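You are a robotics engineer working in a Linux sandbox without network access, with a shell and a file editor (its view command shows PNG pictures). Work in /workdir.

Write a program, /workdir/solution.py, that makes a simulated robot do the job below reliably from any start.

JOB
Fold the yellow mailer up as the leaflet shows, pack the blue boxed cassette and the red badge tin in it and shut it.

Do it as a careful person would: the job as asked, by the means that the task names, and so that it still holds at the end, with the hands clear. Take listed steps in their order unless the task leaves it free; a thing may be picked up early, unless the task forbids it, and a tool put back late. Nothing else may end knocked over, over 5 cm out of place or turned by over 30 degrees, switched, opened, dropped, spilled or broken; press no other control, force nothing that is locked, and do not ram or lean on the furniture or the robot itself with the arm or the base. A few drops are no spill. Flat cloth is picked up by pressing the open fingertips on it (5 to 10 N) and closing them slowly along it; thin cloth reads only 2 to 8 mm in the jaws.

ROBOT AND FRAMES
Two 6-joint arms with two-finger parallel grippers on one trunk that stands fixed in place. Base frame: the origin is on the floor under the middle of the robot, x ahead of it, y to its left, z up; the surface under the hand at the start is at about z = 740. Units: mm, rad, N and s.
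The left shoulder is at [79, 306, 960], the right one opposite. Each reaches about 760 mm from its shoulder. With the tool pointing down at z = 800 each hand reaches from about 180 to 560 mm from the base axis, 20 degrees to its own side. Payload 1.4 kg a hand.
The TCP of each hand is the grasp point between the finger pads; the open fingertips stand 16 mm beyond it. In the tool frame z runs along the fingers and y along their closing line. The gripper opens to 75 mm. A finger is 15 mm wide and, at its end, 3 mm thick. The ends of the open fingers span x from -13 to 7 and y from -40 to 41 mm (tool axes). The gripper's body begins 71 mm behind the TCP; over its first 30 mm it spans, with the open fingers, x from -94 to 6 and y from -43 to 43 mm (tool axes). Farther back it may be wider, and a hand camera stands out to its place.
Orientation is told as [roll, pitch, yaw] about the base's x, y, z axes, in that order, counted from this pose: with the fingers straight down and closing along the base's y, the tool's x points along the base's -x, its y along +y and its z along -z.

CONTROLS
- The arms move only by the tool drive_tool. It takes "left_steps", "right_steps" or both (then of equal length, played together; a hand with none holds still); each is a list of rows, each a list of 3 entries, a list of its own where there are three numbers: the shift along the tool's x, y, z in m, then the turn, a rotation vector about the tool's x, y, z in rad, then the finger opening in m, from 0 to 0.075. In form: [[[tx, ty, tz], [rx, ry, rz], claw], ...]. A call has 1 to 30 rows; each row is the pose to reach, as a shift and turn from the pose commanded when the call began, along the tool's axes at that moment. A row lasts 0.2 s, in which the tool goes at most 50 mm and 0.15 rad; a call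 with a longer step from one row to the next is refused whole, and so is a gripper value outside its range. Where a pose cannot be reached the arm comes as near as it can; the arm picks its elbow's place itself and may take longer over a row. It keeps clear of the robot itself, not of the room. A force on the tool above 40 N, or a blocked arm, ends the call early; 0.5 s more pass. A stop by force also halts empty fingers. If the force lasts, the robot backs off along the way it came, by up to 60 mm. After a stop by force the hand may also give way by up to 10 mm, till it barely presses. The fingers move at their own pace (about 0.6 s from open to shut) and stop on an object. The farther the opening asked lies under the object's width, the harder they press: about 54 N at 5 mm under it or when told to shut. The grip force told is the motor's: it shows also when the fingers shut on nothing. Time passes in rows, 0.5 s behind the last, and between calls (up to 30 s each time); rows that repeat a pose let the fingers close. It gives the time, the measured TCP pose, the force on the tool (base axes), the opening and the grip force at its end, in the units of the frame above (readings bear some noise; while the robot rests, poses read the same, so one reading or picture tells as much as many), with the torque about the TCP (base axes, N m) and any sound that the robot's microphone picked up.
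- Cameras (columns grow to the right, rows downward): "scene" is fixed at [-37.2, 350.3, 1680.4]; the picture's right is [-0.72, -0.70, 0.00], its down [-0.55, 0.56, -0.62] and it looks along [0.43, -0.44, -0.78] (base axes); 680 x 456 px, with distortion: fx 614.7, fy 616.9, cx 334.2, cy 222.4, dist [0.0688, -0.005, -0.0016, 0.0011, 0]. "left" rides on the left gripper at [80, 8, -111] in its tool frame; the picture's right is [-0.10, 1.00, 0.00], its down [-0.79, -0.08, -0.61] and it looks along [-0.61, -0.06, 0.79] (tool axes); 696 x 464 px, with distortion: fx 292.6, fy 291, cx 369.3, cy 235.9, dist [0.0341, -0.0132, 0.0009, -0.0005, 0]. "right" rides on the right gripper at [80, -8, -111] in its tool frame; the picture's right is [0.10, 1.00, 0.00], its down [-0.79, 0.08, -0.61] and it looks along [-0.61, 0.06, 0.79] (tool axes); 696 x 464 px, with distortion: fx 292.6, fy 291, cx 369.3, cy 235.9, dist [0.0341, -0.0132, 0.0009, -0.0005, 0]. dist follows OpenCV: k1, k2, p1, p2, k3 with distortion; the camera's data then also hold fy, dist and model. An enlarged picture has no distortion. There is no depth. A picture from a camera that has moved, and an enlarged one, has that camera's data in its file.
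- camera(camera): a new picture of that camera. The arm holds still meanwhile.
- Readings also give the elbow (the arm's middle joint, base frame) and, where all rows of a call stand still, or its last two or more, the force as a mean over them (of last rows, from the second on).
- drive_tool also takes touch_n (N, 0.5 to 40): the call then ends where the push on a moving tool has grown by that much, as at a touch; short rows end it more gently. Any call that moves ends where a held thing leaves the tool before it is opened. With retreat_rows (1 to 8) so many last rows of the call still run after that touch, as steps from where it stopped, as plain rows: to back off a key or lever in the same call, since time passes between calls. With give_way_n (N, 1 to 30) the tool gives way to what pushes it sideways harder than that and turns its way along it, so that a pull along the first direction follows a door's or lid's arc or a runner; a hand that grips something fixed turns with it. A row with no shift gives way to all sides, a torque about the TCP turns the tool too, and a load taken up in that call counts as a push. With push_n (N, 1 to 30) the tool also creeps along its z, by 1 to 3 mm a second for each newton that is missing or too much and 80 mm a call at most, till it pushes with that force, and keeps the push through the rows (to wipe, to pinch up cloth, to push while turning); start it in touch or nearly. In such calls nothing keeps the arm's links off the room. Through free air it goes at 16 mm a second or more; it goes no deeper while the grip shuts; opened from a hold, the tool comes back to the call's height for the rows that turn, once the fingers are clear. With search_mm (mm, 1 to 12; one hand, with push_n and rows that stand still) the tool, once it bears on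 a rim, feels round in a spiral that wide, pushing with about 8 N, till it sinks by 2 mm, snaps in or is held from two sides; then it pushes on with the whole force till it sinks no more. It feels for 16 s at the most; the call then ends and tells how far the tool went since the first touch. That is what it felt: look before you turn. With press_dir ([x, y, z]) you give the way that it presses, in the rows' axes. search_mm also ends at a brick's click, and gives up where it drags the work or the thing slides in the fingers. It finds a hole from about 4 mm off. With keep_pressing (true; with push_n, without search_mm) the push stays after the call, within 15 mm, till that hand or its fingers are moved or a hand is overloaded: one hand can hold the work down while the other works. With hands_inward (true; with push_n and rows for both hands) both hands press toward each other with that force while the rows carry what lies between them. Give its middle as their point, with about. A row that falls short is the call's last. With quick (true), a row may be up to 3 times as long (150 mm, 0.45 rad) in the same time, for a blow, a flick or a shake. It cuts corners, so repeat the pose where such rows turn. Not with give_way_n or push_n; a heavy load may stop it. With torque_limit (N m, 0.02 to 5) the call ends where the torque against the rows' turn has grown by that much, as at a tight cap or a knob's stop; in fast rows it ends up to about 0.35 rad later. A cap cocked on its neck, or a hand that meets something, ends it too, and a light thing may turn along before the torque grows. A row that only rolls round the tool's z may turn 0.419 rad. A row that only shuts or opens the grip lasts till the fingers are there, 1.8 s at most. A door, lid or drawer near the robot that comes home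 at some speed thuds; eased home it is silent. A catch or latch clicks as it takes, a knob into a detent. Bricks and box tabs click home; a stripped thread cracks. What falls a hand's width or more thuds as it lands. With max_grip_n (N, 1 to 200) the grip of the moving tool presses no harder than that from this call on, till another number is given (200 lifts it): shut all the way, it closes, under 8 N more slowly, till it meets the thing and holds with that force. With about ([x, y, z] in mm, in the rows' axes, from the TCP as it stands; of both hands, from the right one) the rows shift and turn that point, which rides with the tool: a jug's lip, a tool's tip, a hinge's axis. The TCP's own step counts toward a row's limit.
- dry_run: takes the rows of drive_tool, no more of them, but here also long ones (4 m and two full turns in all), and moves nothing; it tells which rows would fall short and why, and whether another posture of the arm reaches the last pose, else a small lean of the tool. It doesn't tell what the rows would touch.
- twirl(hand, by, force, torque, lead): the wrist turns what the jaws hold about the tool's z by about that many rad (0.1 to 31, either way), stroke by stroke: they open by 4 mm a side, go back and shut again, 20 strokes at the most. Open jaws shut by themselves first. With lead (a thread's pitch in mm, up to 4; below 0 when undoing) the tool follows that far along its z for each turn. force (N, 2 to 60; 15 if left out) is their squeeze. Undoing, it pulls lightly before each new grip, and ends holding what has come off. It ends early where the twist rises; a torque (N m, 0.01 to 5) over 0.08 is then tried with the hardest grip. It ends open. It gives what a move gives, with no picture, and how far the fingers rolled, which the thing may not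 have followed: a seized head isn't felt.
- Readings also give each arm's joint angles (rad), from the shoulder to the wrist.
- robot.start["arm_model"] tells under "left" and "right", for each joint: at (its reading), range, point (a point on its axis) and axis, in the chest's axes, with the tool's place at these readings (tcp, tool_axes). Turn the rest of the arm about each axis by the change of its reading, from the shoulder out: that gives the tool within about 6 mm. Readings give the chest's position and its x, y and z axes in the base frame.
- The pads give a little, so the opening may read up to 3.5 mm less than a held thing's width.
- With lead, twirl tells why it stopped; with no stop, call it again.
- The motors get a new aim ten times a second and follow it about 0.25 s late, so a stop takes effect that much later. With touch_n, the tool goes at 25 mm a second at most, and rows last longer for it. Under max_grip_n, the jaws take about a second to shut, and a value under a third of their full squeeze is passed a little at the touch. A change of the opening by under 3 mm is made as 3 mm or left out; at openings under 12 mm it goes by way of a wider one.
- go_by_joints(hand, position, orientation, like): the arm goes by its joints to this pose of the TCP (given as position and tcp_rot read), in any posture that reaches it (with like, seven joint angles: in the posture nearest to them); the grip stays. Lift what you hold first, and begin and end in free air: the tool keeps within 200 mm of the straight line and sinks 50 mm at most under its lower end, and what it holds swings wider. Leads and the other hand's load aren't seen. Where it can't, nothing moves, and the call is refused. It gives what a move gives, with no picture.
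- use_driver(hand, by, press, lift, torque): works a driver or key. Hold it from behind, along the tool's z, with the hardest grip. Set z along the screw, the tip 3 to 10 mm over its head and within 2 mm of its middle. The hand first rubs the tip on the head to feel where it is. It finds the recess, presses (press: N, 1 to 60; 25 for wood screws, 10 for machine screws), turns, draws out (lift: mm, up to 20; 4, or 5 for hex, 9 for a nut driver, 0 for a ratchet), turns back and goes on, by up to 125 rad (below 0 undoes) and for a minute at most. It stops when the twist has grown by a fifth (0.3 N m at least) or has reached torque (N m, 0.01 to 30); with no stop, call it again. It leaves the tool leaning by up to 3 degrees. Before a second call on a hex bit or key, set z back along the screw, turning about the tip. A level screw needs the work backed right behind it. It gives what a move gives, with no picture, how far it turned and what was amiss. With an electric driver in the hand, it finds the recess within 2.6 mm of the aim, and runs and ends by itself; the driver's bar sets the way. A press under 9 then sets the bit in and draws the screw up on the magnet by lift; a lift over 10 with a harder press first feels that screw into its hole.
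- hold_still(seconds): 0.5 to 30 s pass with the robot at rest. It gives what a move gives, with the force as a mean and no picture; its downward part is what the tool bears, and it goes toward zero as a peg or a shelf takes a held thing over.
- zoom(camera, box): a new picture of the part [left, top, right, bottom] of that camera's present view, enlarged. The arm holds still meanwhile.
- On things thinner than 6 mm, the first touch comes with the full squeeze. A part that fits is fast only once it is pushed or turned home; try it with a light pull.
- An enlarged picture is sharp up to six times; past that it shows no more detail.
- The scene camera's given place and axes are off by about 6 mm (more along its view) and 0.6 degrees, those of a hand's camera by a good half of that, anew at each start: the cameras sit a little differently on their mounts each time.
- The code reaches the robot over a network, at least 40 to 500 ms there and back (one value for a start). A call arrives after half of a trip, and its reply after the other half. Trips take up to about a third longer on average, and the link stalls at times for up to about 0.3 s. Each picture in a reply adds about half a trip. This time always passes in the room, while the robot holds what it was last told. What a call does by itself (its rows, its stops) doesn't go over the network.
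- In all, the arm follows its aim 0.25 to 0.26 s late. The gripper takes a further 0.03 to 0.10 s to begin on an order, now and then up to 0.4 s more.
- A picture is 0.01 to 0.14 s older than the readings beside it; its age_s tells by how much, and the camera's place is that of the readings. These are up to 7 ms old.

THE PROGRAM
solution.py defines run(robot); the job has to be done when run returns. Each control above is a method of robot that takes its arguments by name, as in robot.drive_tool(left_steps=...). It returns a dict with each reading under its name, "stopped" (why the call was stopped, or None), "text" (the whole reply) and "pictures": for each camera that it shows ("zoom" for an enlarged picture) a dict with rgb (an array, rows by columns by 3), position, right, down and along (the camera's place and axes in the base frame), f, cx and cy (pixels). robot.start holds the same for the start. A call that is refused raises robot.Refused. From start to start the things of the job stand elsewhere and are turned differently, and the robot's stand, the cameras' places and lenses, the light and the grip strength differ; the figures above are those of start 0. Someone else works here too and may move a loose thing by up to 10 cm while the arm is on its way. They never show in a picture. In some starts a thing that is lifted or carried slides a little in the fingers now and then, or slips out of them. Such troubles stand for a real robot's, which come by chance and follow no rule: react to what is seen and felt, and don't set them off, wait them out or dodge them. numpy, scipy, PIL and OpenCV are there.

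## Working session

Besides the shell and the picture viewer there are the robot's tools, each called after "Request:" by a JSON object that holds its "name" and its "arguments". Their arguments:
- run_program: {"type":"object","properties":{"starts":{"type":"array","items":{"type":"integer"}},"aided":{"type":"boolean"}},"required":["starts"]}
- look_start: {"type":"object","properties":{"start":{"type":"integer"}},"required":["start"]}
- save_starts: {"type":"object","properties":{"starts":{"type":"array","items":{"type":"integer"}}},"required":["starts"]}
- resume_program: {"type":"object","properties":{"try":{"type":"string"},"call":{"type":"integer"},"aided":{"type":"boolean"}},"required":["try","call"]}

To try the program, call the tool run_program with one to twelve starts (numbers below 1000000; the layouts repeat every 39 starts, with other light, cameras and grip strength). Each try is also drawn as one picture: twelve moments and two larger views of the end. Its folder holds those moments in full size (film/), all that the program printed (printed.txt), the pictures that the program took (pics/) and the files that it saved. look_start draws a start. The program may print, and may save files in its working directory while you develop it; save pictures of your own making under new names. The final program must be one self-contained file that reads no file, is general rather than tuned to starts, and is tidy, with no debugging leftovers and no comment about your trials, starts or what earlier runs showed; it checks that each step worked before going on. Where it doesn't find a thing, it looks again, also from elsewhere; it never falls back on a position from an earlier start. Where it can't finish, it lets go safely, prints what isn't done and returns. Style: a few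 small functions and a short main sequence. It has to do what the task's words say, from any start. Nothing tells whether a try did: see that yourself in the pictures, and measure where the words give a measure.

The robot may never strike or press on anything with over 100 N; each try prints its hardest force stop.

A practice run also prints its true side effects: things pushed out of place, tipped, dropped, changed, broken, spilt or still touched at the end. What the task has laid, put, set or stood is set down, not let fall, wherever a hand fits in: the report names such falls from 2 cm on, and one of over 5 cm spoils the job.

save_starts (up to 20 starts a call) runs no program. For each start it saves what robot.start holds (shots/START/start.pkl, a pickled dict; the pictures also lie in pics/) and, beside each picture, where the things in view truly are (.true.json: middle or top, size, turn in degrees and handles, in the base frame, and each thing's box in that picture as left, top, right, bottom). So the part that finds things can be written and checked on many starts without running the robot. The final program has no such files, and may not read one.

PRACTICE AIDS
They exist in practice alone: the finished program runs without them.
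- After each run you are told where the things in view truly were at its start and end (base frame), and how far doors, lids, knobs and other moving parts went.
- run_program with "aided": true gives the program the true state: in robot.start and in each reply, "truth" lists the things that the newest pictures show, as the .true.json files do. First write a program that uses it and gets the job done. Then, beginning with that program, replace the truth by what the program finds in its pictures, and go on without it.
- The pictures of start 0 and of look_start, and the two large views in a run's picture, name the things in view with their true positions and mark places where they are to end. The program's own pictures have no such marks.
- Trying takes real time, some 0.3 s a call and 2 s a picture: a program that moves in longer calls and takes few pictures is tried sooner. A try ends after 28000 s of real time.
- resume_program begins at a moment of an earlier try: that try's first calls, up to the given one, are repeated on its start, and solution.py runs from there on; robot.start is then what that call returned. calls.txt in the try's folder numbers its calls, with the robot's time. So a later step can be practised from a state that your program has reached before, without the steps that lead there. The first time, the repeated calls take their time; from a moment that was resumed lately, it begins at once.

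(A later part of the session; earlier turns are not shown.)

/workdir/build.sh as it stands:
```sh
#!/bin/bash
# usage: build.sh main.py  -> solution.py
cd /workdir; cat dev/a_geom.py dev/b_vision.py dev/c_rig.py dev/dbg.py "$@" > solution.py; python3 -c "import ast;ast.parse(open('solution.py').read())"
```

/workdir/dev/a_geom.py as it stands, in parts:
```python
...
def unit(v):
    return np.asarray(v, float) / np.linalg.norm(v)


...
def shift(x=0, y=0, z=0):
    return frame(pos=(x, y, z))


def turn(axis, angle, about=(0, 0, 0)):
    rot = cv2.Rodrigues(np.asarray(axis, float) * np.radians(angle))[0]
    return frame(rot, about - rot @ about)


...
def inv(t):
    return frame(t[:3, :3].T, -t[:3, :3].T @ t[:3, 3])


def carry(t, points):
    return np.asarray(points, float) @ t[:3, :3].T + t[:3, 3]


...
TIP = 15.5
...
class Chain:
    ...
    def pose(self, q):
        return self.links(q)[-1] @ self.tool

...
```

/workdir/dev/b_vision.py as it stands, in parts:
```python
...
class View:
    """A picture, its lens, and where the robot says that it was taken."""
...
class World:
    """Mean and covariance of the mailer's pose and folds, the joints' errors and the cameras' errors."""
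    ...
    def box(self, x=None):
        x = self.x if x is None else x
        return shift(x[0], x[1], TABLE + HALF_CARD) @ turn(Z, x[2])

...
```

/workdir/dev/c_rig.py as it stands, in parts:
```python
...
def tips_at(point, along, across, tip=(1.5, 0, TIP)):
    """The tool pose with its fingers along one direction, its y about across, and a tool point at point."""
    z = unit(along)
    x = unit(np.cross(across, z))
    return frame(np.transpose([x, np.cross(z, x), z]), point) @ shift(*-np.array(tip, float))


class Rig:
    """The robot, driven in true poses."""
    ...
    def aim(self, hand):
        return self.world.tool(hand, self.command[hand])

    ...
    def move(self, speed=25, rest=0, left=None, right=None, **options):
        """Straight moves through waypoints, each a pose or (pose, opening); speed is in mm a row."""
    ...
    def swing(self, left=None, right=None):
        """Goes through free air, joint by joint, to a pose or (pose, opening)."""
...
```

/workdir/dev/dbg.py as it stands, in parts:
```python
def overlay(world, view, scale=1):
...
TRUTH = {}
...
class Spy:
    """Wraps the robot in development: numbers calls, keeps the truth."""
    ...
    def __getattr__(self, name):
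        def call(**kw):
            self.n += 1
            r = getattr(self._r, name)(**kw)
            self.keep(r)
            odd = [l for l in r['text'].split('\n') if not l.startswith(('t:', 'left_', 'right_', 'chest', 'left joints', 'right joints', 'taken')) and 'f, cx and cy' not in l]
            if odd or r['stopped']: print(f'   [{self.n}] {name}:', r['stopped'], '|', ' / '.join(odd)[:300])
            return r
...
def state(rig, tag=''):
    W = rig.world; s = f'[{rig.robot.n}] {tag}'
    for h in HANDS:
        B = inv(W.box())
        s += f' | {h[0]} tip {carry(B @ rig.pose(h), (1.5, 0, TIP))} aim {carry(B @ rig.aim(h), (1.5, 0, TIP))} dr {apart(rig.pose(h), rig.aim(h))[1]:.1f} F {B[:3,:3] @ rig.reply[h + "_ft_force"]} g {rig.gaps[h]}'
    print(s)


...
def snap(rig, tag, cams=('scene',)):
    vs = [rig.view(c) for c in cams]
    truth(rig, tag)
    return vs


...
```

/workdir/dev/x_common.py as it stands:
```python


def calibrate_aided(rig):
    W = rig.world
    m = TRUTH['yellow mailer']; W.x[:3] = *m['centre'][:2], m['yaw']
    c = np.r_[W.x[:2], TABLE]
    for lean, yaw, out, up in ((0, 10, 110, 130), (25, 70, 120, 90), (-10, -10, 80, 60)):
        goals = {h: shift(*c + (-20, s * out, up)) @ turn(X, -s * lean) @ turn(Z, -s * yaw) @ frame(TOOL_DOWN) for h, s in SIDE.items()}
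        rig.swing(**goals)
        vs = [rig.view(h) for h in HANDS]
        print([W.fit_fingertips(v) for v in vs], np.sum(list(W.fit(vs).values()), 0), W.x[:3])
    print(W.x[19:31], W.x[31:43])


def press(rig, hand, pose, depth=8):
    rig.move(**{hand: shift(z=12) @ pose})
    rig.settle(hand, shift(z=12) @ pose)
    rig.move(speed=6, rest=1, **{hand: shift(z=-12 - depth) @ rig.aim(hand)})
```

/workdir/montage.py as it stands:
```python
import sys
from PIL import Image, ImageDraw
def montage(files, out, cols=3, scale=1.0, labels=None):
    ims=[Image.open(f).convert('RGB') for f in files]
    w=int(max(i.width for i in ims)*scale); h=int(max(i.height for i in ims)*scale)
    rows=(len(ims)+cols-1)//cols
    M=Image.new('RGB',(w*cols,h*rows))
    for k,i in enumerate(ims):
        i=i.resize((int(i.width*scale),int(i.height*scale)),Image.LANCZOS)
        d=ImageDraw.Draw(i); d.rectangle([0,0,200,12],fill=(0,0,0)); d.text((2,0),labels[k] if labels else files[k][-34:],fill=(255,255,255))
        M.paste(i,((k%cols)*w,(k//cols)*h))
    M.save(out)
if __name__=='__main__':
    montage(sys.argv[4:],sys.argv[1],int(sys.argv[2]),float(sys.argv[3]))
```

```bash
cd /workdir; head -18 runs/008_start14/printed.txt; ls runs/008_start14/pics | grep png | tr '\n' ' '; python3 montage.py /tmp/m.png 2 1 runs/008_start14/pics/02[2-8]*.png
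```

```text
[True, True] [610 687] [397.6 -41.3 -79.9]
[True, False] [555 663] [399.5 -38.8 -80.5]
   [7] drive_tool: stopped in row 13 (left hand): the arm was blocked (arm near the other arm); the commanded pose is now the measured one | stops so far: 1 / stopped in row 13 (left hand): the arm was blocked (arm near the other arm); the commanded pose is now the measured one
[True, True] [361 414] [399.8 -38.9 -80.4]
[-0.5  0.1 -0.5  0.2  0.9 -0.2  3.   0.1  1.4  0.4  0.1 -0.4] [ 0.9 -0.3 -0.2 -2.   0.6 -0.1  0.1 -0.6  2.3  0.2  0.1  0.1]
   [10] drive_tool: None | stops so far: 1
   [11] drive_tool: None | stops so far: 1
   [12] drive_tool: None | stops so far: 1
   [13] drive_tool: None | stops so far: 1
[13] hold | l tip [-228.6    3.7   57.4] aim [-230.   -0.   60.] dr 1.0 F [ 2.8  4.7 -2.4] g 75.0 | r tip [20.2 -0.7  0.4] aim [ 19.9   1.8 -14.4] dr 0.7 F [ 2.1 -5.  28.9] g 75.0
   [14] drive_tool: None | stops so far: 1
   [15] drive_tool: None | stops so far: 1
   [16] drive_tool: None | stops so far: 1
   [17] drive_tool: None | stops so far: 1
   [18] drive_tool: None | stops so far: 1
[18] down | l tip [-185.5   -0.2   13. ] aim [-187.3   -2.7   10.5] dr 1.4 F [-0.9  1.8  8.6] g 75.0 | r tip [20.2 -0.6  0.4] aim [ 19.9   1.8 -14.4] dr 0.8 F [ 2.  -3.5 28.9] g 75.0
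   [19] drive_tool: None | stops so far: 1
[19] in -212 | l tip [-183.1   -1.2   11.3] aim [-176.8   -0.     9.4] dr 2.1 F [-7.2 -4.3 14.4] g 75.0 | r tip [20.2 -0.6  0.4] aim [ 19.9   1.8 -14.4] dr 0.8 F [ 0.9 -3.7 27.7] g 75.0
000_left.png 000_right.png 000_scene.png 002_left.png 003_right.png 006_left.png 007_right.png 009_left.png 010_right.png 026_left.png 027_zoom.png 029_left.png 031_left.png 034_left.png 036_left.png 038_left.png 039_zoom.png 042_left.png 043_zoom.png 
```

View /tmp/m.png

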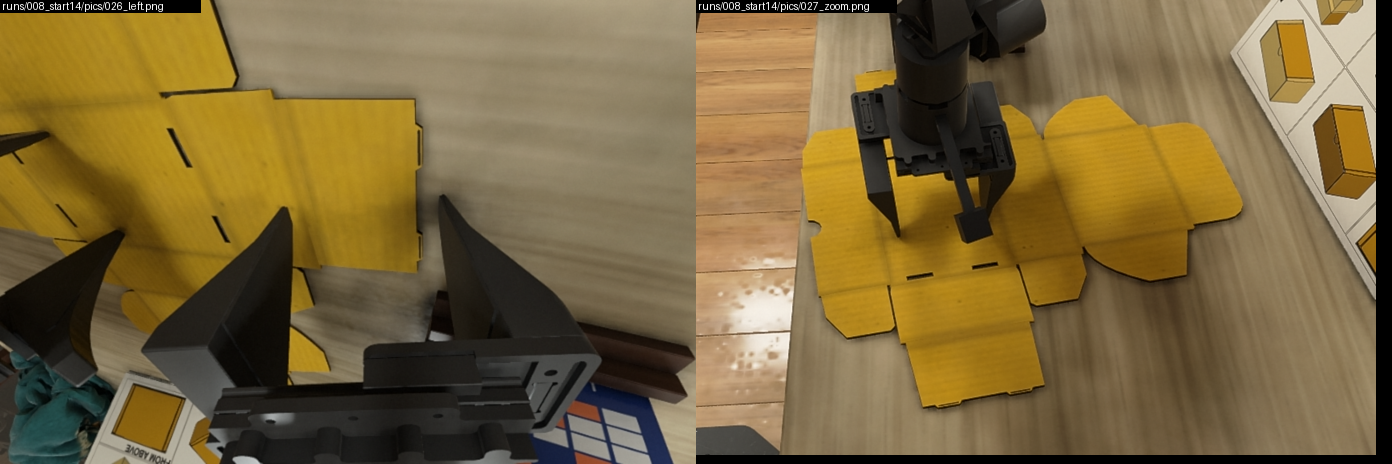

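```bash
cd /workdir; python3 - <<'EOF'
s=open('dev/dbg.py').read()
s=s.replace("'right joints', 'taken'))","'right joints', 'taken', 'stop'))")
open('dev/dbg.py','w').write(s)
s=open('dev/x_common.py').read()
s=s.replace("((0, 10, 110, 130), (25, 70, 120, 90), (-10, -10, 80, 60))","((0, 10, 130, 130), (25, 70, 140, 90), (-5, 0, 130, 60))")
open('dev/x_common.py','w').write(s)
EOF
cat > dev/x1.py <<'EOF'


def run(robot):
    rig = Rig(Spy(robot)); W = rig.world
    calibrate_aided(rig)
    B = W.box()
    hold = B @ tips_at((20, 0, 1.4), (-0.25, 0, -1), Y)
    if carry(inv(B) @ hold, (80, 0, -111))[0] < 0: hold = B @ tips_at((20, 0, 1.4), (-0.25, 0, -1), -Y)
    rig.swing(right=shift(z=50) @ hold, left=B @ tips_at((-180, 0, 60), -Z, -X))
    press(rig, 'right', hold, 6); state(rig, 'hold')
    lean = np.radians(7)
    tip = (1.5, 37.5, TIP)
    def at(x, z): return B @ tips_at((x, 0, z), (np.sin(lean), 0, -np.cos(lean)), -X, tip)
    def st(tag): print(f'[{rig.robot.n}]', tag, 'tip', carry(inv(B) @ rig.pose('left'), tip), 'aim', carry(inv(B) @ rig.aim('left'), tip), 'F', B[:3, :3].T @ rig.reply['left_ft_force'])
    press(rig, 'left', at(-213.5, -1), 3); st('down')
    for x, z in ((-208, -2), (-204, -1), (-204, 0.5), (-204, 2), (-204, 4), (-204, 6), (-204, 9), (-204, 13), (-203, 20), (-201, 30), (-195, 45), (-186, 60), (-170, 80)):
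        rig.move(speed=3, left=at(x, z)); st('')
        if z > 1: snap(rig, '', ('left',))
    snap(rig, 'x')
    rig.move(left=at(-240, 80)); snap(rig, 'off', ('left', 'scene'))
EOF
./build.sh dev/x_common.py dev/x1.py
```

```text
(no output)
```

Request:
{"name": "run_program", "arguments": {"starts": [3], "aided": true}}

```text
start 3: the program ran to its end; ended at 42 s after 47 calls; force stops 0; side effects: tape mailer is still touched; picture: runs/009_start3/film.png
truly, at the start (base frame, mm): yellow mailer middle [367.0, 29.0, 741.0], turned -87.0 degrees; blue boxed cassette middle [410.0, 371.0, 783.0], turned -91.0 degrees; yellow mailer inside top [371.0, 29.0, 743.0], turned -87.0 degrees; red badge tin middle [366.0, -248.0, 749.0], turned -176.0 degrees; yellow mailer right front ear middle [289.0, -79.0, 741.0], turned to -0.0 degrees (shut 90.0, open 0.0); yellow mailer front wall middle [283.0, 25.0, 741.0], turned to 0.0 degrees (shut 90.0, open 0.0); yellow mailer left front ear middle [279.0, 128.0, 741.0], turned to -0.0 degrees (shut 90.0, open 0.0); yellow mailer right outer wall middle [372.0, -85.0, 741.0], turned to -0.0 degrees (shut 90.0, open 0.0); yellow mailer left wall top middle [360.0, 176.0, 741.0], turned to 0.0 degrees (shut 90.0, open 0.0); yellow mailer right wall top middle [374.0, -119.0, 741.0], turned to 0.0 degrees (shut 90.0, open 0.0); yellow mailer left inner wall middle [358.0, 210.0, 741.0], turned to 0.0 degrees (shut 90.0, open 0.0); yellow mailer left outer wall middle [361.0, 143.0, 741.0], turned to -0.0 degrees (shut 90.0, open 0.0); yellow mailer right inner wall middle [376.0, -152.0, 741.0], turned to 0.0 degrees (shut 90.0, open 0.0); yellow mailer left back ear middle [445.0, 136.0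, 741.0], turned to 0.0 degrees (shut 90.0, open 0.0); yellow mailer right back ear middle [455.0, -71.0, 741.0], turned to 0.0 degrees (shut 90.0, open 0.0); yellow mailer back wall middle [451.0, 33.0, 741.0], turned to -0.0 degrees (shut 90.0, open 0.0)
truly, at the end (base frame, mm): yellow mailer middle [367.0, 29.0, 741.0], turned -87.0 degrees; blue boxed cassette middle [410.0, 371.0, 783.0], turned -91.0 degrees; yellow mailer inside top [371.0, 29.0, 743.0], turned -87.0 degrees; red badge tin middle [366.0, -248.0, 749.0], turned -176.0 degrees; yellow mailer front wall middle [283.0, 25.0, 741.0], turned to 0.0 degrees (shut 90.0, open 0.0); yellow mailer right outer wall middle [373.0, -85.0, 741.0], turned to 0.0 degrees (shut 90.0, open 0.0); yellow mailer back wall middle [452.0, 33.0, 741.0], turned to 0.0 degrees (shut 90.0, open 0.0); yellow mailer left inner wall middle [358.0, 210.0, 743.0], turned to 1.1 degrees (shut 90.0, open 0.0); yellow mailer left wall top middle [360.0, 176.0, 742.0], turned to 0.9 degrees (shut 90.0, open 0.0); yellow mailer right front ear middle [289.0, -79.0, 741.0], turned to 0.0 degrees (shut 90.0, open 0.0); yellow mailer right back ear middle [455.0, -71.0, 741.0], turned to 0.0 degrees (shut 90.0, open 0.0); yellow mailer right wall top middle [374.0, -119.0, 742.0], turned to -0.0 degrees (shut 90.0, open 0.0); yellow mailer left outer wall middle [361.0, 143.0, 741.0], turned to -0.0 degrees (shut 90.0, open 0.0); yellow mailer left front ear middle [279.0, 128.0, 742.0], turned to -0.0 degrees (shut 90.0, open 0.0); yellow mailer left back ear middle [445.0, 136.0, 741.0], turned to 0.0 degrees (shut 90.0, open 0.0); yellow mailer right inner wall middle [376.0, -152.0, 742.0], turned to -0.0 degrees (shut 90.0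, open 0.0)
truly, parts that move: yellow mailer right front ear turns from 90 (shut) to 0 (open) degrees: -0 at the start, -0 to -0 on the way, 0 at the end; yellow mailer front wall turns from 90 (shut) to 0 (open) degrees: 0 at the start, 0 to 0 on the way, 0 at the end; yellow mailer left front ear turns from 90 (shut) to 0 (open) degrees: -0 at the start, -0 to -0 on the way, -0 at the end; yellow mailer right outer wall turns from 90 (shut) to 0 (open) degrees: -0 at the start, -0 to -0 on the way, 0 at the end; yellow mailer left wall top turns from 90 (shut) to 0 (open) degrees: 0 at the start, 0 to 1.4 on the way, 0.9 at the end; yellow mailer right wall top turns from 90 (shut) to 0 (open) degrees: 0 at the start, 0 to 0 on the way, -0 at the end; yellow mailer left inner wall turns from 90 (shut) to 0 (open) degrees: 0 at the start, 0 to 1.1 on the way, 1.1 at the end; yellow mailer left outer wall turns from 90 (shut) to 0 (open) degrees: -0 at the start, -0 to 3.3 on the way, -0 at the end
  29.5 -86.8]
[True, True] [240 415] [358.8  29.9 -86.8]
[-0.6  0.   0.1  2.1 -0.2  0.7 -0.6 -1.5  1.6 -0.1 -0.5 -0.3] [ 1.1 -0.4  0.6  0.5  2.5  1.4  2.  -2.2 -2.5 -0.2  0.4 -0.1]
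[15] hold | l tip [-181.9   -0.6   58.8] aim [-180.   -0.   60.] dr 0.6 F [ 2.6  3.7 -1.4] g 74.9 | r tip [21.2 -0.8  3.1] aim [19.3 -0.1 -6. ] dr 0.8 F [ 3.1 -4.3 18.3] g 74.6
[20] down tip [-213.7   -1.1   -0.6] aim [-211.5    0.5   -3.3] F [-0.9 -0.5  5.7]
[21]  tip [-212.7   -1.1   -0.4] aim [-208.   -0.   -2.] F [-2.9 -3.4  4.7]
[22]  tip [-208.1   -0.7    0.1] aim [-204.   -0.   -1.] F [-3.5 -5.2  2.3]
[23]  tip [-208.1   -0.5    0.4] aim [-204.    -0.     0.5] F [-2.  -0.8 -1.2]
[24]  tip [-208.4   -0.4    0.9] aim [-204.   -0.    2.] F [-1.7  0.5 -3.1]
[25]  TRUTH {} [([367.0, 29.0, 741.0], -87.0, 0)]
[26]  tip [-208.2   -0.1    2.4] aim [-204.   -0.    4.] F [-0.5 -0.4 -4.3]
[27]  TRUTH {'left outer wall': 0.7} [([367.0, 29.0, 741.0], -87.0, 0)]
[28]  tip [-208.4   -0.1    4.1] aim [-204.   -0.    6.] F [-1.5  0.8 -4. ]
[29]  TRUTH {'left outer wall': 1.3} [([367.0, 29.0, 741.0], -87.0, 0)]
[30]  tip [-207.9   -0.1    6.7] aim [-204.   -0.    9.] F [-2.   1.4 -3.6]
[31]  TRUTH {'left wall top': 0.7, 'left outer wall': 2.1} [([367.0, 29.0, 741.0], -87.0, 0)]
[32]  tip [-207.7   -0.2   10.6] aim [-204.   -0.   13.] F [-2.1  0.2 -4.3]
[33]  TRUTH {'left inner wall': 1.1, 'left wall top': 1.4, 'left outer wall': 3.3} [([367.0, 29.0, 741.0], -87.0, 0)]
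[34]  tip [-206.8   -0.4   18. ] aim [-203.   -0.   20.] F [ 0.2  2.9 -3.8]
[35]  TRUTH {'left inner wall': 1.1, 'left wall top': 0.9} [([367.0, 29.0, 741.0], -87.0, 0)]
[36]  tip [-203.6    0.4   27.5] aim [-201.   -0.   30.] F [-0.8  0.6 -4.1]
[37]  TRUTH {'left inner wall': 1.1, 'left wall top': 0.9} [([367.0, 29.0, 741.0], -87.0, 0)]
[38]  tip [-197.6    0.4   43. ] aim [-195.   -0.   45.] F [-0.9  0.6 -3.4]
[39]  TRUTH {'left inner wall': 1.1, 'left wall top': 0.9} [([367.0, 29.0, 741.0], -87.0, 0)]
[40]  tip [-189.2    0.8   58.1] aim [-186.   -0.   60.] F [-0.9  1.1 -2.9]
[41]  TRUTH {'left wall top': 0.9, 'left inner wall': 1.1} [([367.0, 29.0, 741.0], -87.0, 0)]
[42]  tip [-172.3    0.9   77.3] aim [-170.   -0.   80.] F [-0.7  0.9 -3.3]
[43]  TRUTH {'left wall top': 0.9, 'left inner wall': 1.1} [([367.0, 29.0, 741.0], -87.0, 0)]
[44] x TRUTH {'left wall top': 0.9, 'left inner wall': 1.1} [([367.0, 29.0, 741.0], -87.0, 0)]
[47] off TRUTH {'left inner wall': 1.1, 'left wall top': 0.9} [([367.0, 29.0, 741.0], -87.0, 0)]
```

```bash
cd /workdir; cat >> dev/dbg.py <<'EOF'


import builtins
_LOG = open('log.txt', 'a') if __name__ != '__main__' else None
def print(*a, **k):
    builtins.print(*a, **k, file=_LOG, flush=True)

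_view_init, _fit = View.__init__, World.fit
def _vi(self, camera, picture, joints, gaps):
    _view_init(self, camera, picture, joints, gaps); self.args = (camera, picture, joints, gaps)
View.__init__ = _vi
FITS = [0]
def _f(self, views, *a, **k):
    before = copy.deepcopy(self)
    out = _fit(self, views, *a, **k)
    if _LOG:
        FITS[0] += 1
        pickle.dump((before.__dict__ | {'chains': None}, [v.args for v in views], self.x, dict(TRUTH)), open(f'fit{FITS[0]:03d}.pkl', 'wb'))
        ims = [cv2.copyMakeBorder(i := overlay(self, v), 0, max(0, 464 - i.shape[0]), 0, 0, 0)[:464] for v in views]
        cv2.imwrite(f'fit{FITS[0]:03d}.jpg', np.hstack(ims))
    return out
World.fit = _f
EOF
cat > dev/x1.py <<'EOF'


def run(robot):
    rig = Rig(Spy(robot)); W = rig.world
    calibrate_aided(rig)
    B = W.box()
    hold = B @ tips_at((20, 0, 1.4), (-0.25, 0, -1), Y)
    if carry(inv(B) @ hold, (80, 0, -111))[0] < 0: hold = B @ tips_at((20, 0, 1.4), (-0.25, 0, -1), -Y)
    rig.swing(right=shift(z=50) @ hold, left=B @ tips_at((-180, 0, 60), -Z, -X))
    press(rig, 'right', hold, 6); state(rig, 'hold')
    lean = np.radians(7)
    tip = (1.5, 37.5, TIP)
    def at(x, z): return B @ tips_at((x, 0, z), (np.sin(lean), 0, -np.cos(lean)), -X, tip)
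    def st(tag): print(f'[{rig.robot.n}]', tag, 'tip', carry(inv(B) @ rig.pose('left'), tip), 'aim', carry(inv(B) @ rig.aim('left'), tip), 'F', B[:3, :3].T @ rig.reply['left_ft_force'])
    press(rig, 'left', at(-213.5, -1), 3); st('down')
    for x, z in ((-204, -2), (-198, -1), (-198, 4), (-197, 12), (-194, 22), (-188, 35), (-178, 50), (-165, 65), (-150, 80), (-130, 90), (-110, 95)):
        rig.move(speed=4, left=at(x, z)); st('')
        if z > 1: snap(rig, '', ('left',))
    snap(rig, 'x')
    rig.move(left=at(-240, 95)); snap(rig, 'off', ('left', 'scene'))
    rig.robot.hold_still(seconds=10); snap(rig, 'later', ('left',))
EOF
./build.sh dev/x_common.py dev/x1.py
```

```text
(no output)
```

Request:
{"name": "run_program", "arguments": {"starts": [3], "aided": true}}

```text
start 3: the program ran to its end; ended at 51 s after 46 calls; force stops 0; side effects: tape mailer is still touched; picture: runs/010_start3/film.png
truly, at the start (base frame, mm): yellow mailer middle [367.0, 29.0, 741.0], turned -87.0 degrees; blue boxed cassette middle [410.0, 371.0, 783.0], turned -91.0 degrees; yellow mailer inside top [371.0, 29.0, 743.0], turned -87.0 degrees; red badge tin middle [366.0, -248.0, 749.0], turned -176.0 degrees; yellow mailer right front ear middle [289.0, -79.0, 741.0], turned to -0.0 degrees (shut 90.0, open 0.0); yellow mailer front wall middle [283.0, 25.0, 741.0], turned to 0.0 degrees (shut 90.0, open 0.0); yellow mailer left front ear middle [279.0, 128.0, 741.0], turned to -0.0 degrees (shut 90.0, open 0.0); yellow mailer right outer wall middle [372.0, -85.0, 741.0], turned to -0.0 degrees (shut 90.0, open 0.0); yellow mailer left wall top middle [360.0, 176.0, 741.0], turned to 0.0 degrees (shut 90.0, open 0.0); yellow mailer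 right wall top middle [374.0, -119.0, 741.0], turned to 0.0 degrees (shut 90.0, open 0.0); yellow mailer left inner wall middle [358.0, 210.0, 741.0], turned to 0.0 degrees (shut 90.0, open 0.0); yellow mailer left outer wall middle [361.0, 143.0, 741.0], turned to -0.0 degrees (shut 90.0, open 0.0); yellow mailer right inner wall middle [376.0, -152.0, 741.0], turned to 0.0 degrees (shut 90.0, open 0.0); yellow mailer left back ear middle [445.0, 136.0, 741.0], turned to 0.0 degrees (shut 90.0, open 0.0); yellow mailer right back ear middle [455.0, -71.0, 741.0], turned to 0.0 degrees (shut 90.0, open 0.0); yellow mailer back wall middle [451.0, 33.0, 741.0], turned to -0.0 degrees (shut 90.0, open 0.0)
truly, at the end (base frame, mm): yellow mailer middle [367.0, 29.0, 741.0], turned -87.0 degrees; blue boxed cassette middle [410.0, 371.0, 783.0], turned -91.0 degrees; yellow mailer inside top [371.0, 29.0, 743.0], turned -87.0 degrees; red badge tin middle [366.0, -248.0, 749.0], turned -176.0 degrees; yellow mailer front wall middle [283.0, 25.0, 741.0], turned to 0.0 degrees (shut 90.0, open 0.0); yellow mailer right outer wall middle [373.0, -85.0, 741.0], turned to 0.0 degrees (shut 90.0, open 0.0); yellow mailer back wall middle [452.0, 33.0, 741.0], turned to 0.0 degrees (shut 90.0, open 0.0); yellow mailer right front ear middle [289.0, -79.0, 742.0], turned to 0.0 degrees (shut 90.0, open 0.0); yellow mailer left inner wall middle [358.0, 209.0, 745.0], turned to -1.5 degrees (shut 90.0, open 0.0); yellow mailer right back ear middle [455.0, -71.0, 742.0], turned to 0.0 degrees (shut 90.0, open 0.0); yellow mailer right wall top middle [374.0, -119.0, 742.0], turned to -0.0 degrees (shut 90.0, open 0.0); cassette stand middle [410.0, 371.0, 750.0], turned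 -91.0 degrees; yellow mailer left wall top middle [360.0, 176.0, 742.0], turned to 7.3 degrees (shut 90.0, open 0.0); yellow mailer left outer wall middle [361.0, 143.0, 742.0], turned to 0.0 degrees (shut 90.0, open 0.0); yellow mailer left front ear middle [279.0, 128.0, 742.0], turned to -0.0 degrees (shut 90.0, open 0.0); yellow mailer left back ear middle [445.0, 136.0, 741.0], turned to 0.0 degrees (shut 90.0, open 0.0)
truly, parts that move: yellow mailer right front ear turns from 90 (shut) to 0 (open) degrees: -0 at the start, -0 to -0 on the way, 0 at the end; yellow mailer front wall turns from 90 (shut) to 0 (open) degrees: 0 at the start, 0 to 0 on the way, 0 at the end; yellow mailer left front ear turns from 90 (shut) to 0 (open) degrees: -0 at the start, -0 to -0 on the way, -0 at the end; yellow mailer right outer wall turns from 90 (shut) to 0 (open) degrees: -0 at the start, -0 to -0 on the way, 0 at the end; yellow mailer left wall top turns from 90 (shut) to 0 (open) degrees: 0 at the start, 0 to 17.4 on the way, 7.3 at the end; yellow mailer right wall top turns from 90 (shut) to 0 (open) degrees: 0 at the start, 0 to 0 on the way, -0 at the end; yellow mailer left inner wall turns from 90 (shut) to 0 (open) degrees: 0 at the start, -1.5 to 14.6 on the way, -1.5 at the end; yellow mailer left outer wall turns from 90 (shut) to 0 (open) degrees: -0 at the start, -0 to 7.3 on the way, 0 at the end
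```

```bash
cd /workdir; R=$(ls -d runs/* | tail -1); echo $R; cat $R/log.txt; python3 montage.py /tmp/m.png 1 0.9 $R/fit00[1-3].jpg
```

```text
runs/010_start3
[True, False] [565 677] [361.4  26.6 -85.8]
[True, True] [586 683] [359.6  29.9 -86.7]
[True, True] [319 411] [359.2  30.3 -86.7]
[-0.8  0.1 -0.1  2.5 -0.5  0.5 -1.  -0.9  1.6  0.1 -0.3 -0.2] [ 1.  -0.4  0.3  1.   2.3  1.4  2.4 -1.7 -1.9 -0.   0.3 -0.1]
[15] hold | l tip [-181.7   -1.1   59.1] aim [-180.   -0.   60.] dr 0.9 F [ 2.9  4.7 -2.1] g 74.9 | r tip [21.2 -2.   4.3] aim [19.3 -1.2 -4.3] dr 0.9 F [ 2.7 -3.8 16.6] g 74.9
[20] down tip [-213.7   -1.    -0.3] aim [-211.2    0.8   -3.3] F [-0.5  1.9  7.8]
[21]  tip [-210.7   -1.     0. ] aim [-204.   -0.   -2.] F [-3.5 -4.1  4.9]
[22]  tip [-207.6   -0.7    0.4] aim [-198.   -0.   -1.] F [-5.9 -5.2  1.9]
[23]  tip [-207.4   -0.5    2.3] aim [-198.   -0.    4.] F [-3.8  0.3 -4.2]
[24]  TRUTH {'left outer wall': 0.6} [([367.0, 29.0, 741.0], -87.0, 0)]
[25]  tip [-207.1   -0.5   10. ] aim [-197.   -0.   12.] F [-4.1  1.  -4.2]
[26]  TRUTH {'left inner wall': 1.2, 'left wall top': 1.4, 'left outer wall': 2.9} [([367.0, 29.0, 741.0], -87.0, 0)]
[27]  tip [-205.8   -0.3   20. ] aim [-194.   -0.   22.] F [-5.   2.7 -4.5]
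[28]  TRUTH {'left inner wall': 4.0, 'left wall top': 4.4, 'left outer wall': 4.7} [([367.0, 29.0, 741.0], -87.0, 0)]
[29]  tip [-201.8   -0.3   33.3] aim [-188.   -0.   35.] F [-5.   2.2 -3.6]
[30]  TRUTH {'left inner wall': 8.5, 'left wall top': 9.0, 'left outer wall': 6.4} [([367.0, 29.0, 741.0], -87.0, 0)]
[31]  tip [-192.8   -0.1   49.1] aim [-178.   -0.   50.] F [-5.2  2.5 -1.7]
[32]  TRUTH {'left inner wall': 14.6, 'left wall top': 17.4, 'left outer wall': 7.3} [([367.0, 29.0, 741.0], -87.0, 0)]
[33]  tip [-168.1    0.6   62.9] aim [-165.   -0.   65.] F [-0.5  0.5 -3. ]
[34]  TRUTH {'left wall top': 7.3, 'left inner wall': -1.5} [([367.0, 29.0, 741.0], -87.0, 0)]
   [35] drive_tool: None | left hand out of reach, approached as far as the arm can: row 6 (row 6: the arm would meet the other arm; short by 5.0 mm and 0.0 rad)
[35]  tip [-155.8    0.3   74.2] aim [-150.   -0.   80.] F [ 0.   0.6 -3.4]
[36]  TRUTH {'left wall top': 7.3, 'left inner wall': -1.5} [([367.0, 29.0, 741.0], -87.0, 0)]
   [37] drive_tool: None | left hand out of reach, approached as far as the arm can: row 1 (row 1: the arm would meet the other arm; short by 4.0 mm and 0.0 rad)
[37]  tip [-155.7    0.3   74.3] aim [-130.   -0.   90.] F [-0.6  1.4 -3.9]
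[38]  TRUTH {'left wall top': 7.3, 'left inner wall': -1.5} [([367.0, 29.0, 741.0], -87.0, 0)]
   [39] drive_tool: None | left hand out of reach, approached as far as the arm can: row 1 (row 1: the arm would meet the other arm; short by 4.0 mm and 0.0 rad)
[39]  tip [-155.7    0.4   74.3] aim [-110.   -0.   95.] F [-0.3  0.9 -3.5]
[40]  TRUTH {'left wall top': 7.3, 'left inner wall': -1.5} [([367.0, 29.0, 741.0], -87.0, 0)]
[41] x TRUTH {'left wall top': 7.3, 'left inner wall': -1.5} [([367.0, 29.0, 741.0], -87.0, 0)]
[44] off TRUTH {'left inner wall': -1.5, 'left wall top': 7.3} [([367.0, 29.0, 741.0], -87.0, 0)]
[46] later TRUTH {'left inner wall': -1.5, 'left wall top': 7.3} [([367.0, 29.0, 741.0], -87.0, 0)]
```

View /tmp/m.png

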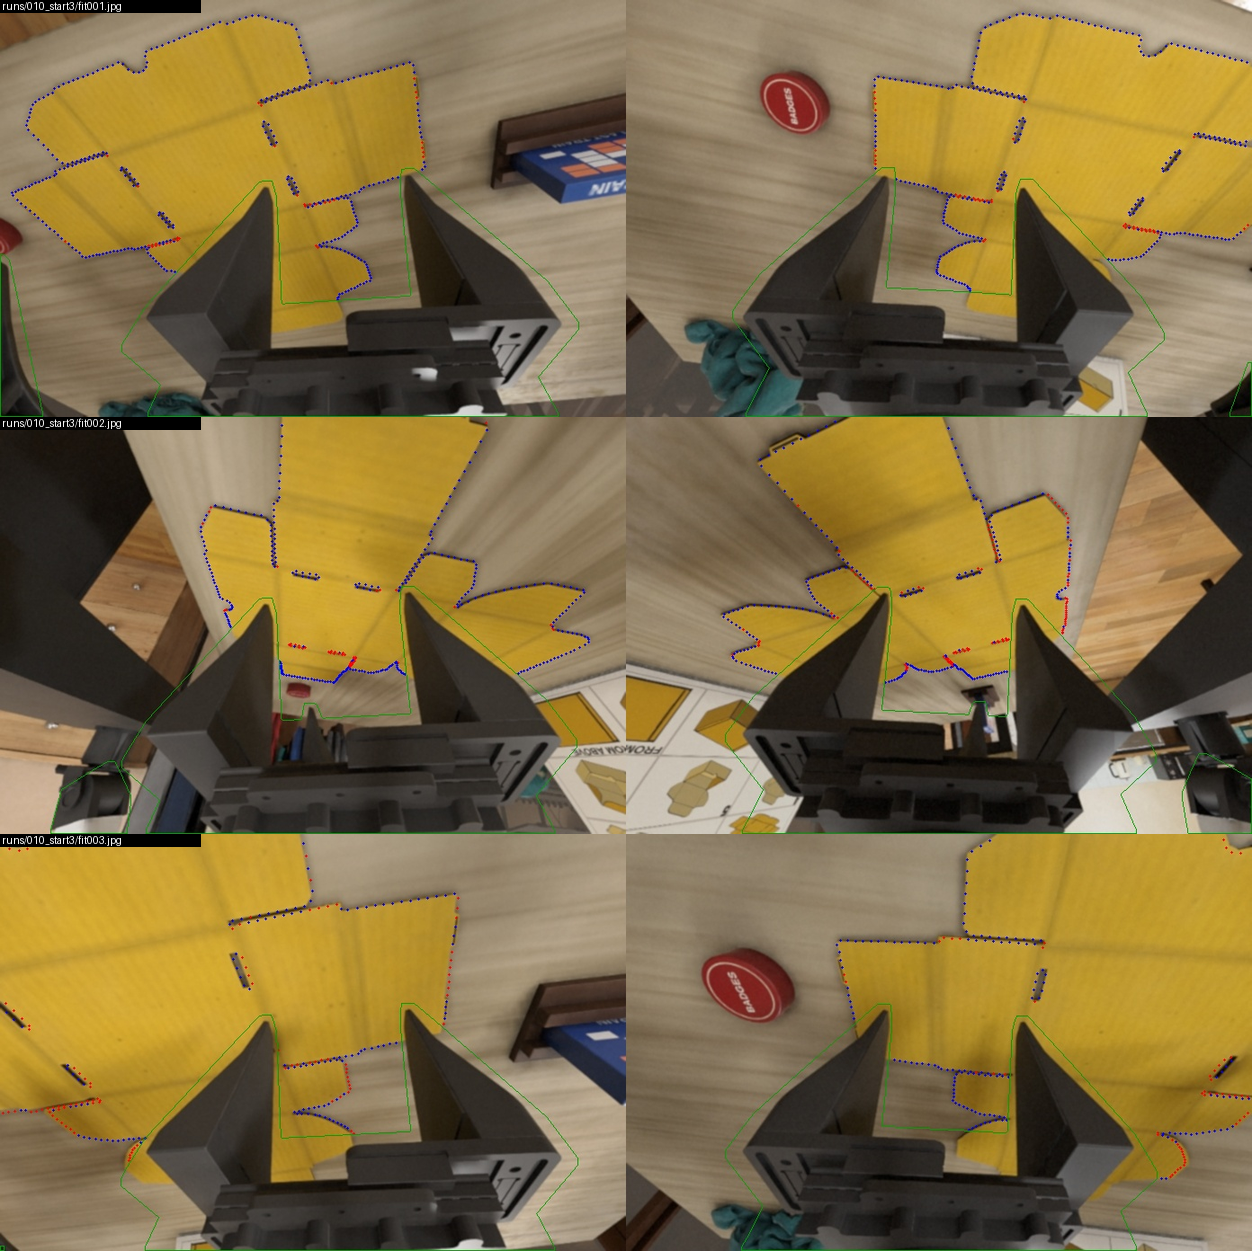

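```bash
cd /workdir
cat > dev/x1.py <<'EOF'


def lean_dir(x=0, y=0):
    return unit((np.tan(np.radians(x)), np.tan(np.radians(y)), -1))


def run(robot):
    rig = Rig(Spy(robot)); W = rig.world
    calibrate_aided(rig)
    B = W.box()
    hold = B @ tips_at((30, 30, 1.4), lean_dir(-35), -X)
    rig.swing(right=(shift(z=50) @ hold, 0), left=B @ tips_at((-140, -90, 80), -Z, -X))
    press(rig, 'right', hold, 6); state(rig, 'hold')
    tip = (1.5, -37.5, TIP)
    def at(y, z, lean=7): return B @ tips_at((-45, y, z), lean_dir(0, lean), Y, tip)
    def st(tag): print(f'[{rig.robot.n}]', tag, 'tip', carry(inv(B) @ rig.pose('left'), tip), 'aim', carry(inv(B) @ rig.aim('left'), tip), 'F', B[:3, :3].T @ rig.reply['left_ft_force'])
    def arc(a, r, lean=7): return at(-54 - r * np.cos(np.radians(a)), r * np.sin(np.radians(a)), lean)
    rig.swing(left=at(-119, 40))
    press(rig, 'left', at(-119, -1), 3); st('down')
    rig.move(speed=4, left=[at(-110, -2), at(-102, -1)]); st('in')
    for a, r in ((10, 48), (20, 48), (30, 48), (40, 46), (50, 44)):
        rig.move(speed=4, left=arc(a, r)); st(a); snap(rig, '', ('left',))
    for a, r in ((60, 44), (75, 44), (90, 44), (110, 44), (130, 44)):
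        rig.move(speed=4, left=arc(a, r, max(7, a - 60))); st(a); snap(rig, '', ('left',))
        if a >= 75:
            rig.move(speed=8, left=arc(a - 45, 44, 7)); snap(rig, 'released', ('left',))
    snap(rig, 'x')
    rig.robot.hold_still(seconds=15); snap(rig, 'later', ('left',))
    rig.move(left=at(-100, 110)); rig.swing(left=B @ tips_at((-200, -60, 130), -Z, -X))
    rig.move(right=B @ tips_at((30, 30, 20), lean_dir(-35), -X))
    hold = B @ tips_at((120, 0, 1.4), -Z, -X)
    rig.move(right=shift(z=20) @ hold)
    press(rig, 'right', hold, 2); state(rig, 'hold')
    rig.move(speed=8, right=shift(y=-40) @ rig.aim('right')); state(rig, 'dragged'); snap(rig, 'drag', ('right',))
    rig.move(right=(shift(z=20) @ rig.aim('right'), 75))
    hold = shift(y=-30) @ B @ tips_at((20, 10, 1.4), -Z, -X)
    rig.move(right=shift(z=20) @ hold)
    press(rig, 'right', hold, 2); state(rig, 'hold')
    rig.move(speed=8, right=rig.aim('right') @ turn(Z, 25)); state(rig, 'twisted'); snap(rig, 'twist', ('right',))
EOF
./build.sh dev/x_common.py dev/x1.py
```

```text
(no output)
```

Request:
{"name": "run_program", "arguments": {"starts": [3], "aided": true}}

```text
start 3: the program ran to its end; ended at 95 s after 68 calls; force stops 0; side effects: tape mailer is still touched; picture: runs/011_start3/film.png
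truly, at the start (base frame, mm): yellow mailer middle [367.0, 29.0, 741.0], turned -87.0 degrees; blue boxed cassette middle [410.0, 371.0, 783.0], turned -91.0 degrees; yellow mailer inside top [371.0, 29.0, 743.0], turned -87.0 degrees; red badge tin middle [366.0, -248.0, 749.0], turned -176.0 degrees; yellow mailer right front ear middle [289.0, -79.0, 741.0], turned to -0.0 degrees (shut 90.0, open 0.0); yellow mailer front wall middle [283.0, 25.0, 741.0], turned to 0.0 degrees (shut 90.0, open 0.0); yellow mailer left front ear middle [279.0, 128.0, 741.0], turned to -0.0 degrees (shut 90.0, open 0.0); yellow mailer right outer wall middle [372.0, -85.0, 741.0], turned to -0.0 degrees (shut 90.0, open 0.0); yellow mailer left wall top middle [360.0, 176.0, 741.0], turned to 0.0 degrees (shut 90.0, open 0.0); yellow mailer right wall top middle [374.0, -119.0, 741.0], turned to 0.0 degrees (shut 90.0, open 0.0); yellow mailer left inner wall middle [358.0, 210.0, 741.0], turned to 0.0 degrees (shut 90.0, open 0.0); yellow mailer left outer wall middle [361.0, 143.0, 741.0], turned to -0.0 degrees (shut 90.0, open 0.0); yellow mailer right inner wall middle [376.0, -152.0, 741.0], turned to 0.0 degrees (shut 90.0, open 0.0); yellow mailer left back ear middle [445.0, 136.0, 741.0], turned to 0.0 degrees (shut 90.0, open 0.0); yellow mailer right back ear middle [455.0, -71.0, 741.0], turned to 0.0 degrees (shut 90.0, open 0.0); yellow mailer back wall middle [451.0, 33.0, 741.0], turned to -0.0 degrees (shut 90.0, open 0.0)
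truly, at the end (base frame, mm): yellow mailer middle [368.0, 10.0, 741.0], turned -88.0 degrees; yellow mailer inside top [372.0, 10.0, 743.0], turned -88.0 degrees; red badge tin middle [366.0, -248.0, 749.0], turned -176.0 degrees; yellow mailer back wall middle [453.0, 12.0, 741.0], turned to 0.0 degrees (shut 90.0, open 0.0); yellow mailer right outer wall middle [372.0, -104.0, 742.0], turned to 0.0 degrees (shut 90.0, open 0.0); yellow mailer front wall middle [284.0, 7.0, 742.0], turned to 1.0 degrees (shut 90.0, open 0.0); yellow mailer right back ear middle [454.0, -92.0, 742.0], turned to 0.3 degrees (shut 90.0, open 0.0); yellow mailer right wall top middle [373.0, -138.0, 742.0], turned to 0.2 degrees (shut 90.0, open 0.0); yellow mailer right front ear middle [288.0, -97.0, 742.0], turned to -0.0 degrees (shut 90.0, open 0.0); yellow mailer left outer wall middle [365.0, 123.0, 742.0], turned to 0.0 degrees (shut 90.0, open 0.0); yellow mailer right inner wall middle [373.0, -172.0, 742.0], turned to 0.0 degrees (shut 90.0, open 0.0); yellow mailer left back ear middle [448.0, 116.0, 742.0], turned to 0.0 degrees (shut 90.0, open 0.0); yellow mailer lid middle [536.0, 14.0, 741.0], turned to -0.0 degrees (shut 90.0, open 0.0); yellow mailer left inner wall middle [363.0, 191.0, 742.0], turned to 0.0 degrees (shut 90.0, open 0.0); yellow mailer left front ear middle [282.0, 111.0, 742.0], turned to 0.0 degrees (shut 90.0, open 0.0); yellow mailer right lid wing middle [539.0, -80.0, 742.0], turned to 0.0 degrees (shut 90.0, open 0.0)
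truly, parts that move: yellow mailer right front ear turns from 90 (shut) to 0 (open) degrees: -0 at the start, -0 to -0 on the way, -0 at the end; yellow mailer front wall turns from 90 (shut) to 0 (open) degrees: 0 at the start, 0 to 1.8 on the way, 1 at the end; yellow mailer left front ear turns from 90 (shut) to 0 (open) degrees: -0 at the start, -0 to -0 on the way, 0 at the end; yellow mailer right outer wall turns from 90 (shut) to 0 (open) degrees: -0 at the start, -0 to -0 on the way, 0 at the end; yellow mailer left wall top turns from 90 (shut) to 0 (open) degrees: 0 at the start, 0 to 0 on the way, 0 at the end; yellow mailer right wall top turns from 90 (shut) to 0 (open) degrees: 0 at the start, 0 to 0.2 on the way, 0.2 at the end; yellow mailer left inner wall turns from 90 (shut) to 0 (open) degrees: 0 at the start, 0 to 0 on the way, 0 at the end; yellow mailer left outer wall turns from 90 (shut) to 0 (open) degrees: -0 at the start, -0 to -0 on the way, 0 at the end
```

```bash
cd /workdir; R=$(ls -d runs/* | tail -1); echo $R; tail -n +5 $R/log.txt
```

```text
runs/011_start3
[14] hold | l tip [-143.2  -89.4   79.1] aim [-140.  -90.   80.] dr 0.8 F [ 1.5  3.3 -1.7] g 74.9 | r tip [26.8 28.9  2.8] aim [29.1 30.4 -5.5] dr 1.7 F [ 5.  -4.  10.9] g 0.0
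[20] down tip [ -44.7 -119.6    1.3] aim [ -43.2 -116.2   -3.1] F [-3.7 -2.6 12.4]
[21] in tip [ -46.  -117.6    1.2] aim [ -45. -102.   -1.] F [-1.6 -7.9  8.8]
[22] 10 tip [ -49.2 -110.2    5.8] aim [ -45.  -101.3    8.3] F [-0.5 -3.2 -4.6]
[23]  TRUTH {'front wall': 1.4} [([370.0, 34.0, 742.0], -89.0, 0)]
[24] 20 tip [ -45.  -100.8   13.6] aim [-45.  -99.1  16.4] F [ 0.7 -0.7 -3.8]
[25]  TRUTH {'front wall': 1.2} [([370.0, 34.0, 741.0], -89.0, 0)]
[26] 30 tip [-44.6 -97.6  21.3] aim [-45.  -95.6  24. ] F [ 0.7 -0.4 -3.8]
[27]  TRUTH {'front wall': 1.2} [([370.0, 34.0, 741.0], -89.0, 0)]
[28] 40 tip [-44.5 -91.3  26.5] aim [-45.  -89.2  29.6] F [-0.3 -0.4 -4.3]
[29]  TRUTH {'front wall': 1.2} [([370.0, 34.0, 741.0], -89.0, 0)]
[30] 50 tip [-44.8 -84.3  31.1] aim [-45.  -82.3  33.7] F [-1.  -1.5 -2.3]
[31]  TRUTH {'front wall': 1.2} [([370.0, 34.0, 741.0], -89.0, 0)]
[32] 60 tip [-44.3 -77.5  36.2] aim [-45.  -76.   38.1] F [-0.1 -1.5 -2.9]
[33]  TRUTH {'front wall': 1.2} [([370.0, 34.0, 741.0], -89.0, 0)]
[34] 75 tip [-47.1 -68.3  41. ] aim [-45.  -65.4  42.5] F [ 4.5  3.9 -2.3]
[35]  TRUTH {'front wall': 1.2} [([370.0, 34.0, 741.0], -89.0, 0)]
[37] released TRUTH {'front wall': 1.2} [([370.0, 34.0, 741.0], -89.0, 0)]
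[38] 90 tip [-46.6 -57.6  41.6] aim [-45. -54.  44.] F [ 6.3  3.5 -2.3]
[39]  TRUTH {'front wall': 1.2} [([370.0, 34.0, 741.0], -89.0, 0)]
[41] released TRUTH {'front wall': 1.2} [([370.0, 34.0, 741.0], -89.0, 0)]
[42] 110 tip [-46.4 -41.2  39.4] aim [-45.  -39.   41.3] F [-0.2  0.2  3.4]
[43]  TRUTH {'front wall': 1.2} [([370.0, 34.0, 741.0], -89.0, 0)]
[45] released TRUTH {'front wall': 1.2} [([370.0, 34.0, 741.0], -89.0, 0)]
   [46] drive_tool: None | left hand out of reach, approached as far as the arm can: row 27 (row 27: the arm would meet the robot's body; short by 1.0 mm and 0.07 rad)
[46] 130 tip [-45.4 -29.8  30.7] aim [-45.  -25.7  33.7] F [ 0.4 -0.4  3.7]
[47]  TRUTH {'front wall': 1.2} [([370.0, 34.0, 741.0], -89.0, 0)]
[49] released TRUTH {'front wall': 1.2} [([370.0, 34.0, 741.0], -89.0, 0)]
[50] x TRUTH {'front wall': 1.2} [([370.0, 34.0, 741.0], -89.0, 0)]
[52] later TRUTH {'front wall': 1.2} [([370.0, 34.0, 741.0], -89.0, 0)]
[59] hold | l tip [-201.3  -55.4  130.1] aim [-200.  -60.  130.] dr 3.7 F [ 0.9  4.2 -1.4] g 74.9 | r tip [120.4  -0.3   2.4] aim [120.2   0.5  -3. ] dr 0.5 F [ 0.6 -0.4  9.8] g 0.0
[60] dragged | l tip [-201.2  -55.5  130.1] aim [-200.  -60.  130.] dr 3.7 F [ 1.   3.2 -1.8] g 74.9 | r tip [143.1  -0.8   2.2] aim [160.2  -1.8  -3. ] dr 4.5 F [-5.6  3.8  7. ] g 0.0
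[61] drag TRUTH {'front wall': 1.1} [([369.0, 18.0, 741.0], -88.0, 0)]
[66] hold | l tip [-201.4  -55.6  130.2] aim [-200.  -60.  130.] dr 3.7 F [ 0.8  2.4 -1. ] g 74.9 | r tip [50.1  8.2  2.9] aim [49.4  8.7 -3.1] dr 0.6 F [-0.9  2.4  7.7] g 74.6
[67] twisted | l tip [-201.3  -55.6  130.2] aim [-200.  -60.  130.] dr 3.7 F [ 0.2  2.3 -0.8] g 74.9 | r tip [48.5 10.4  2.6] aim [48.7  8.9 -3.1] dr 1.6 F [-3.4  6.7 10.8] g 74.6
[68] twist TRUTH {'front wall': 1.0} [([368.0, 10.0, 741.0], -88.0, 0)]
```

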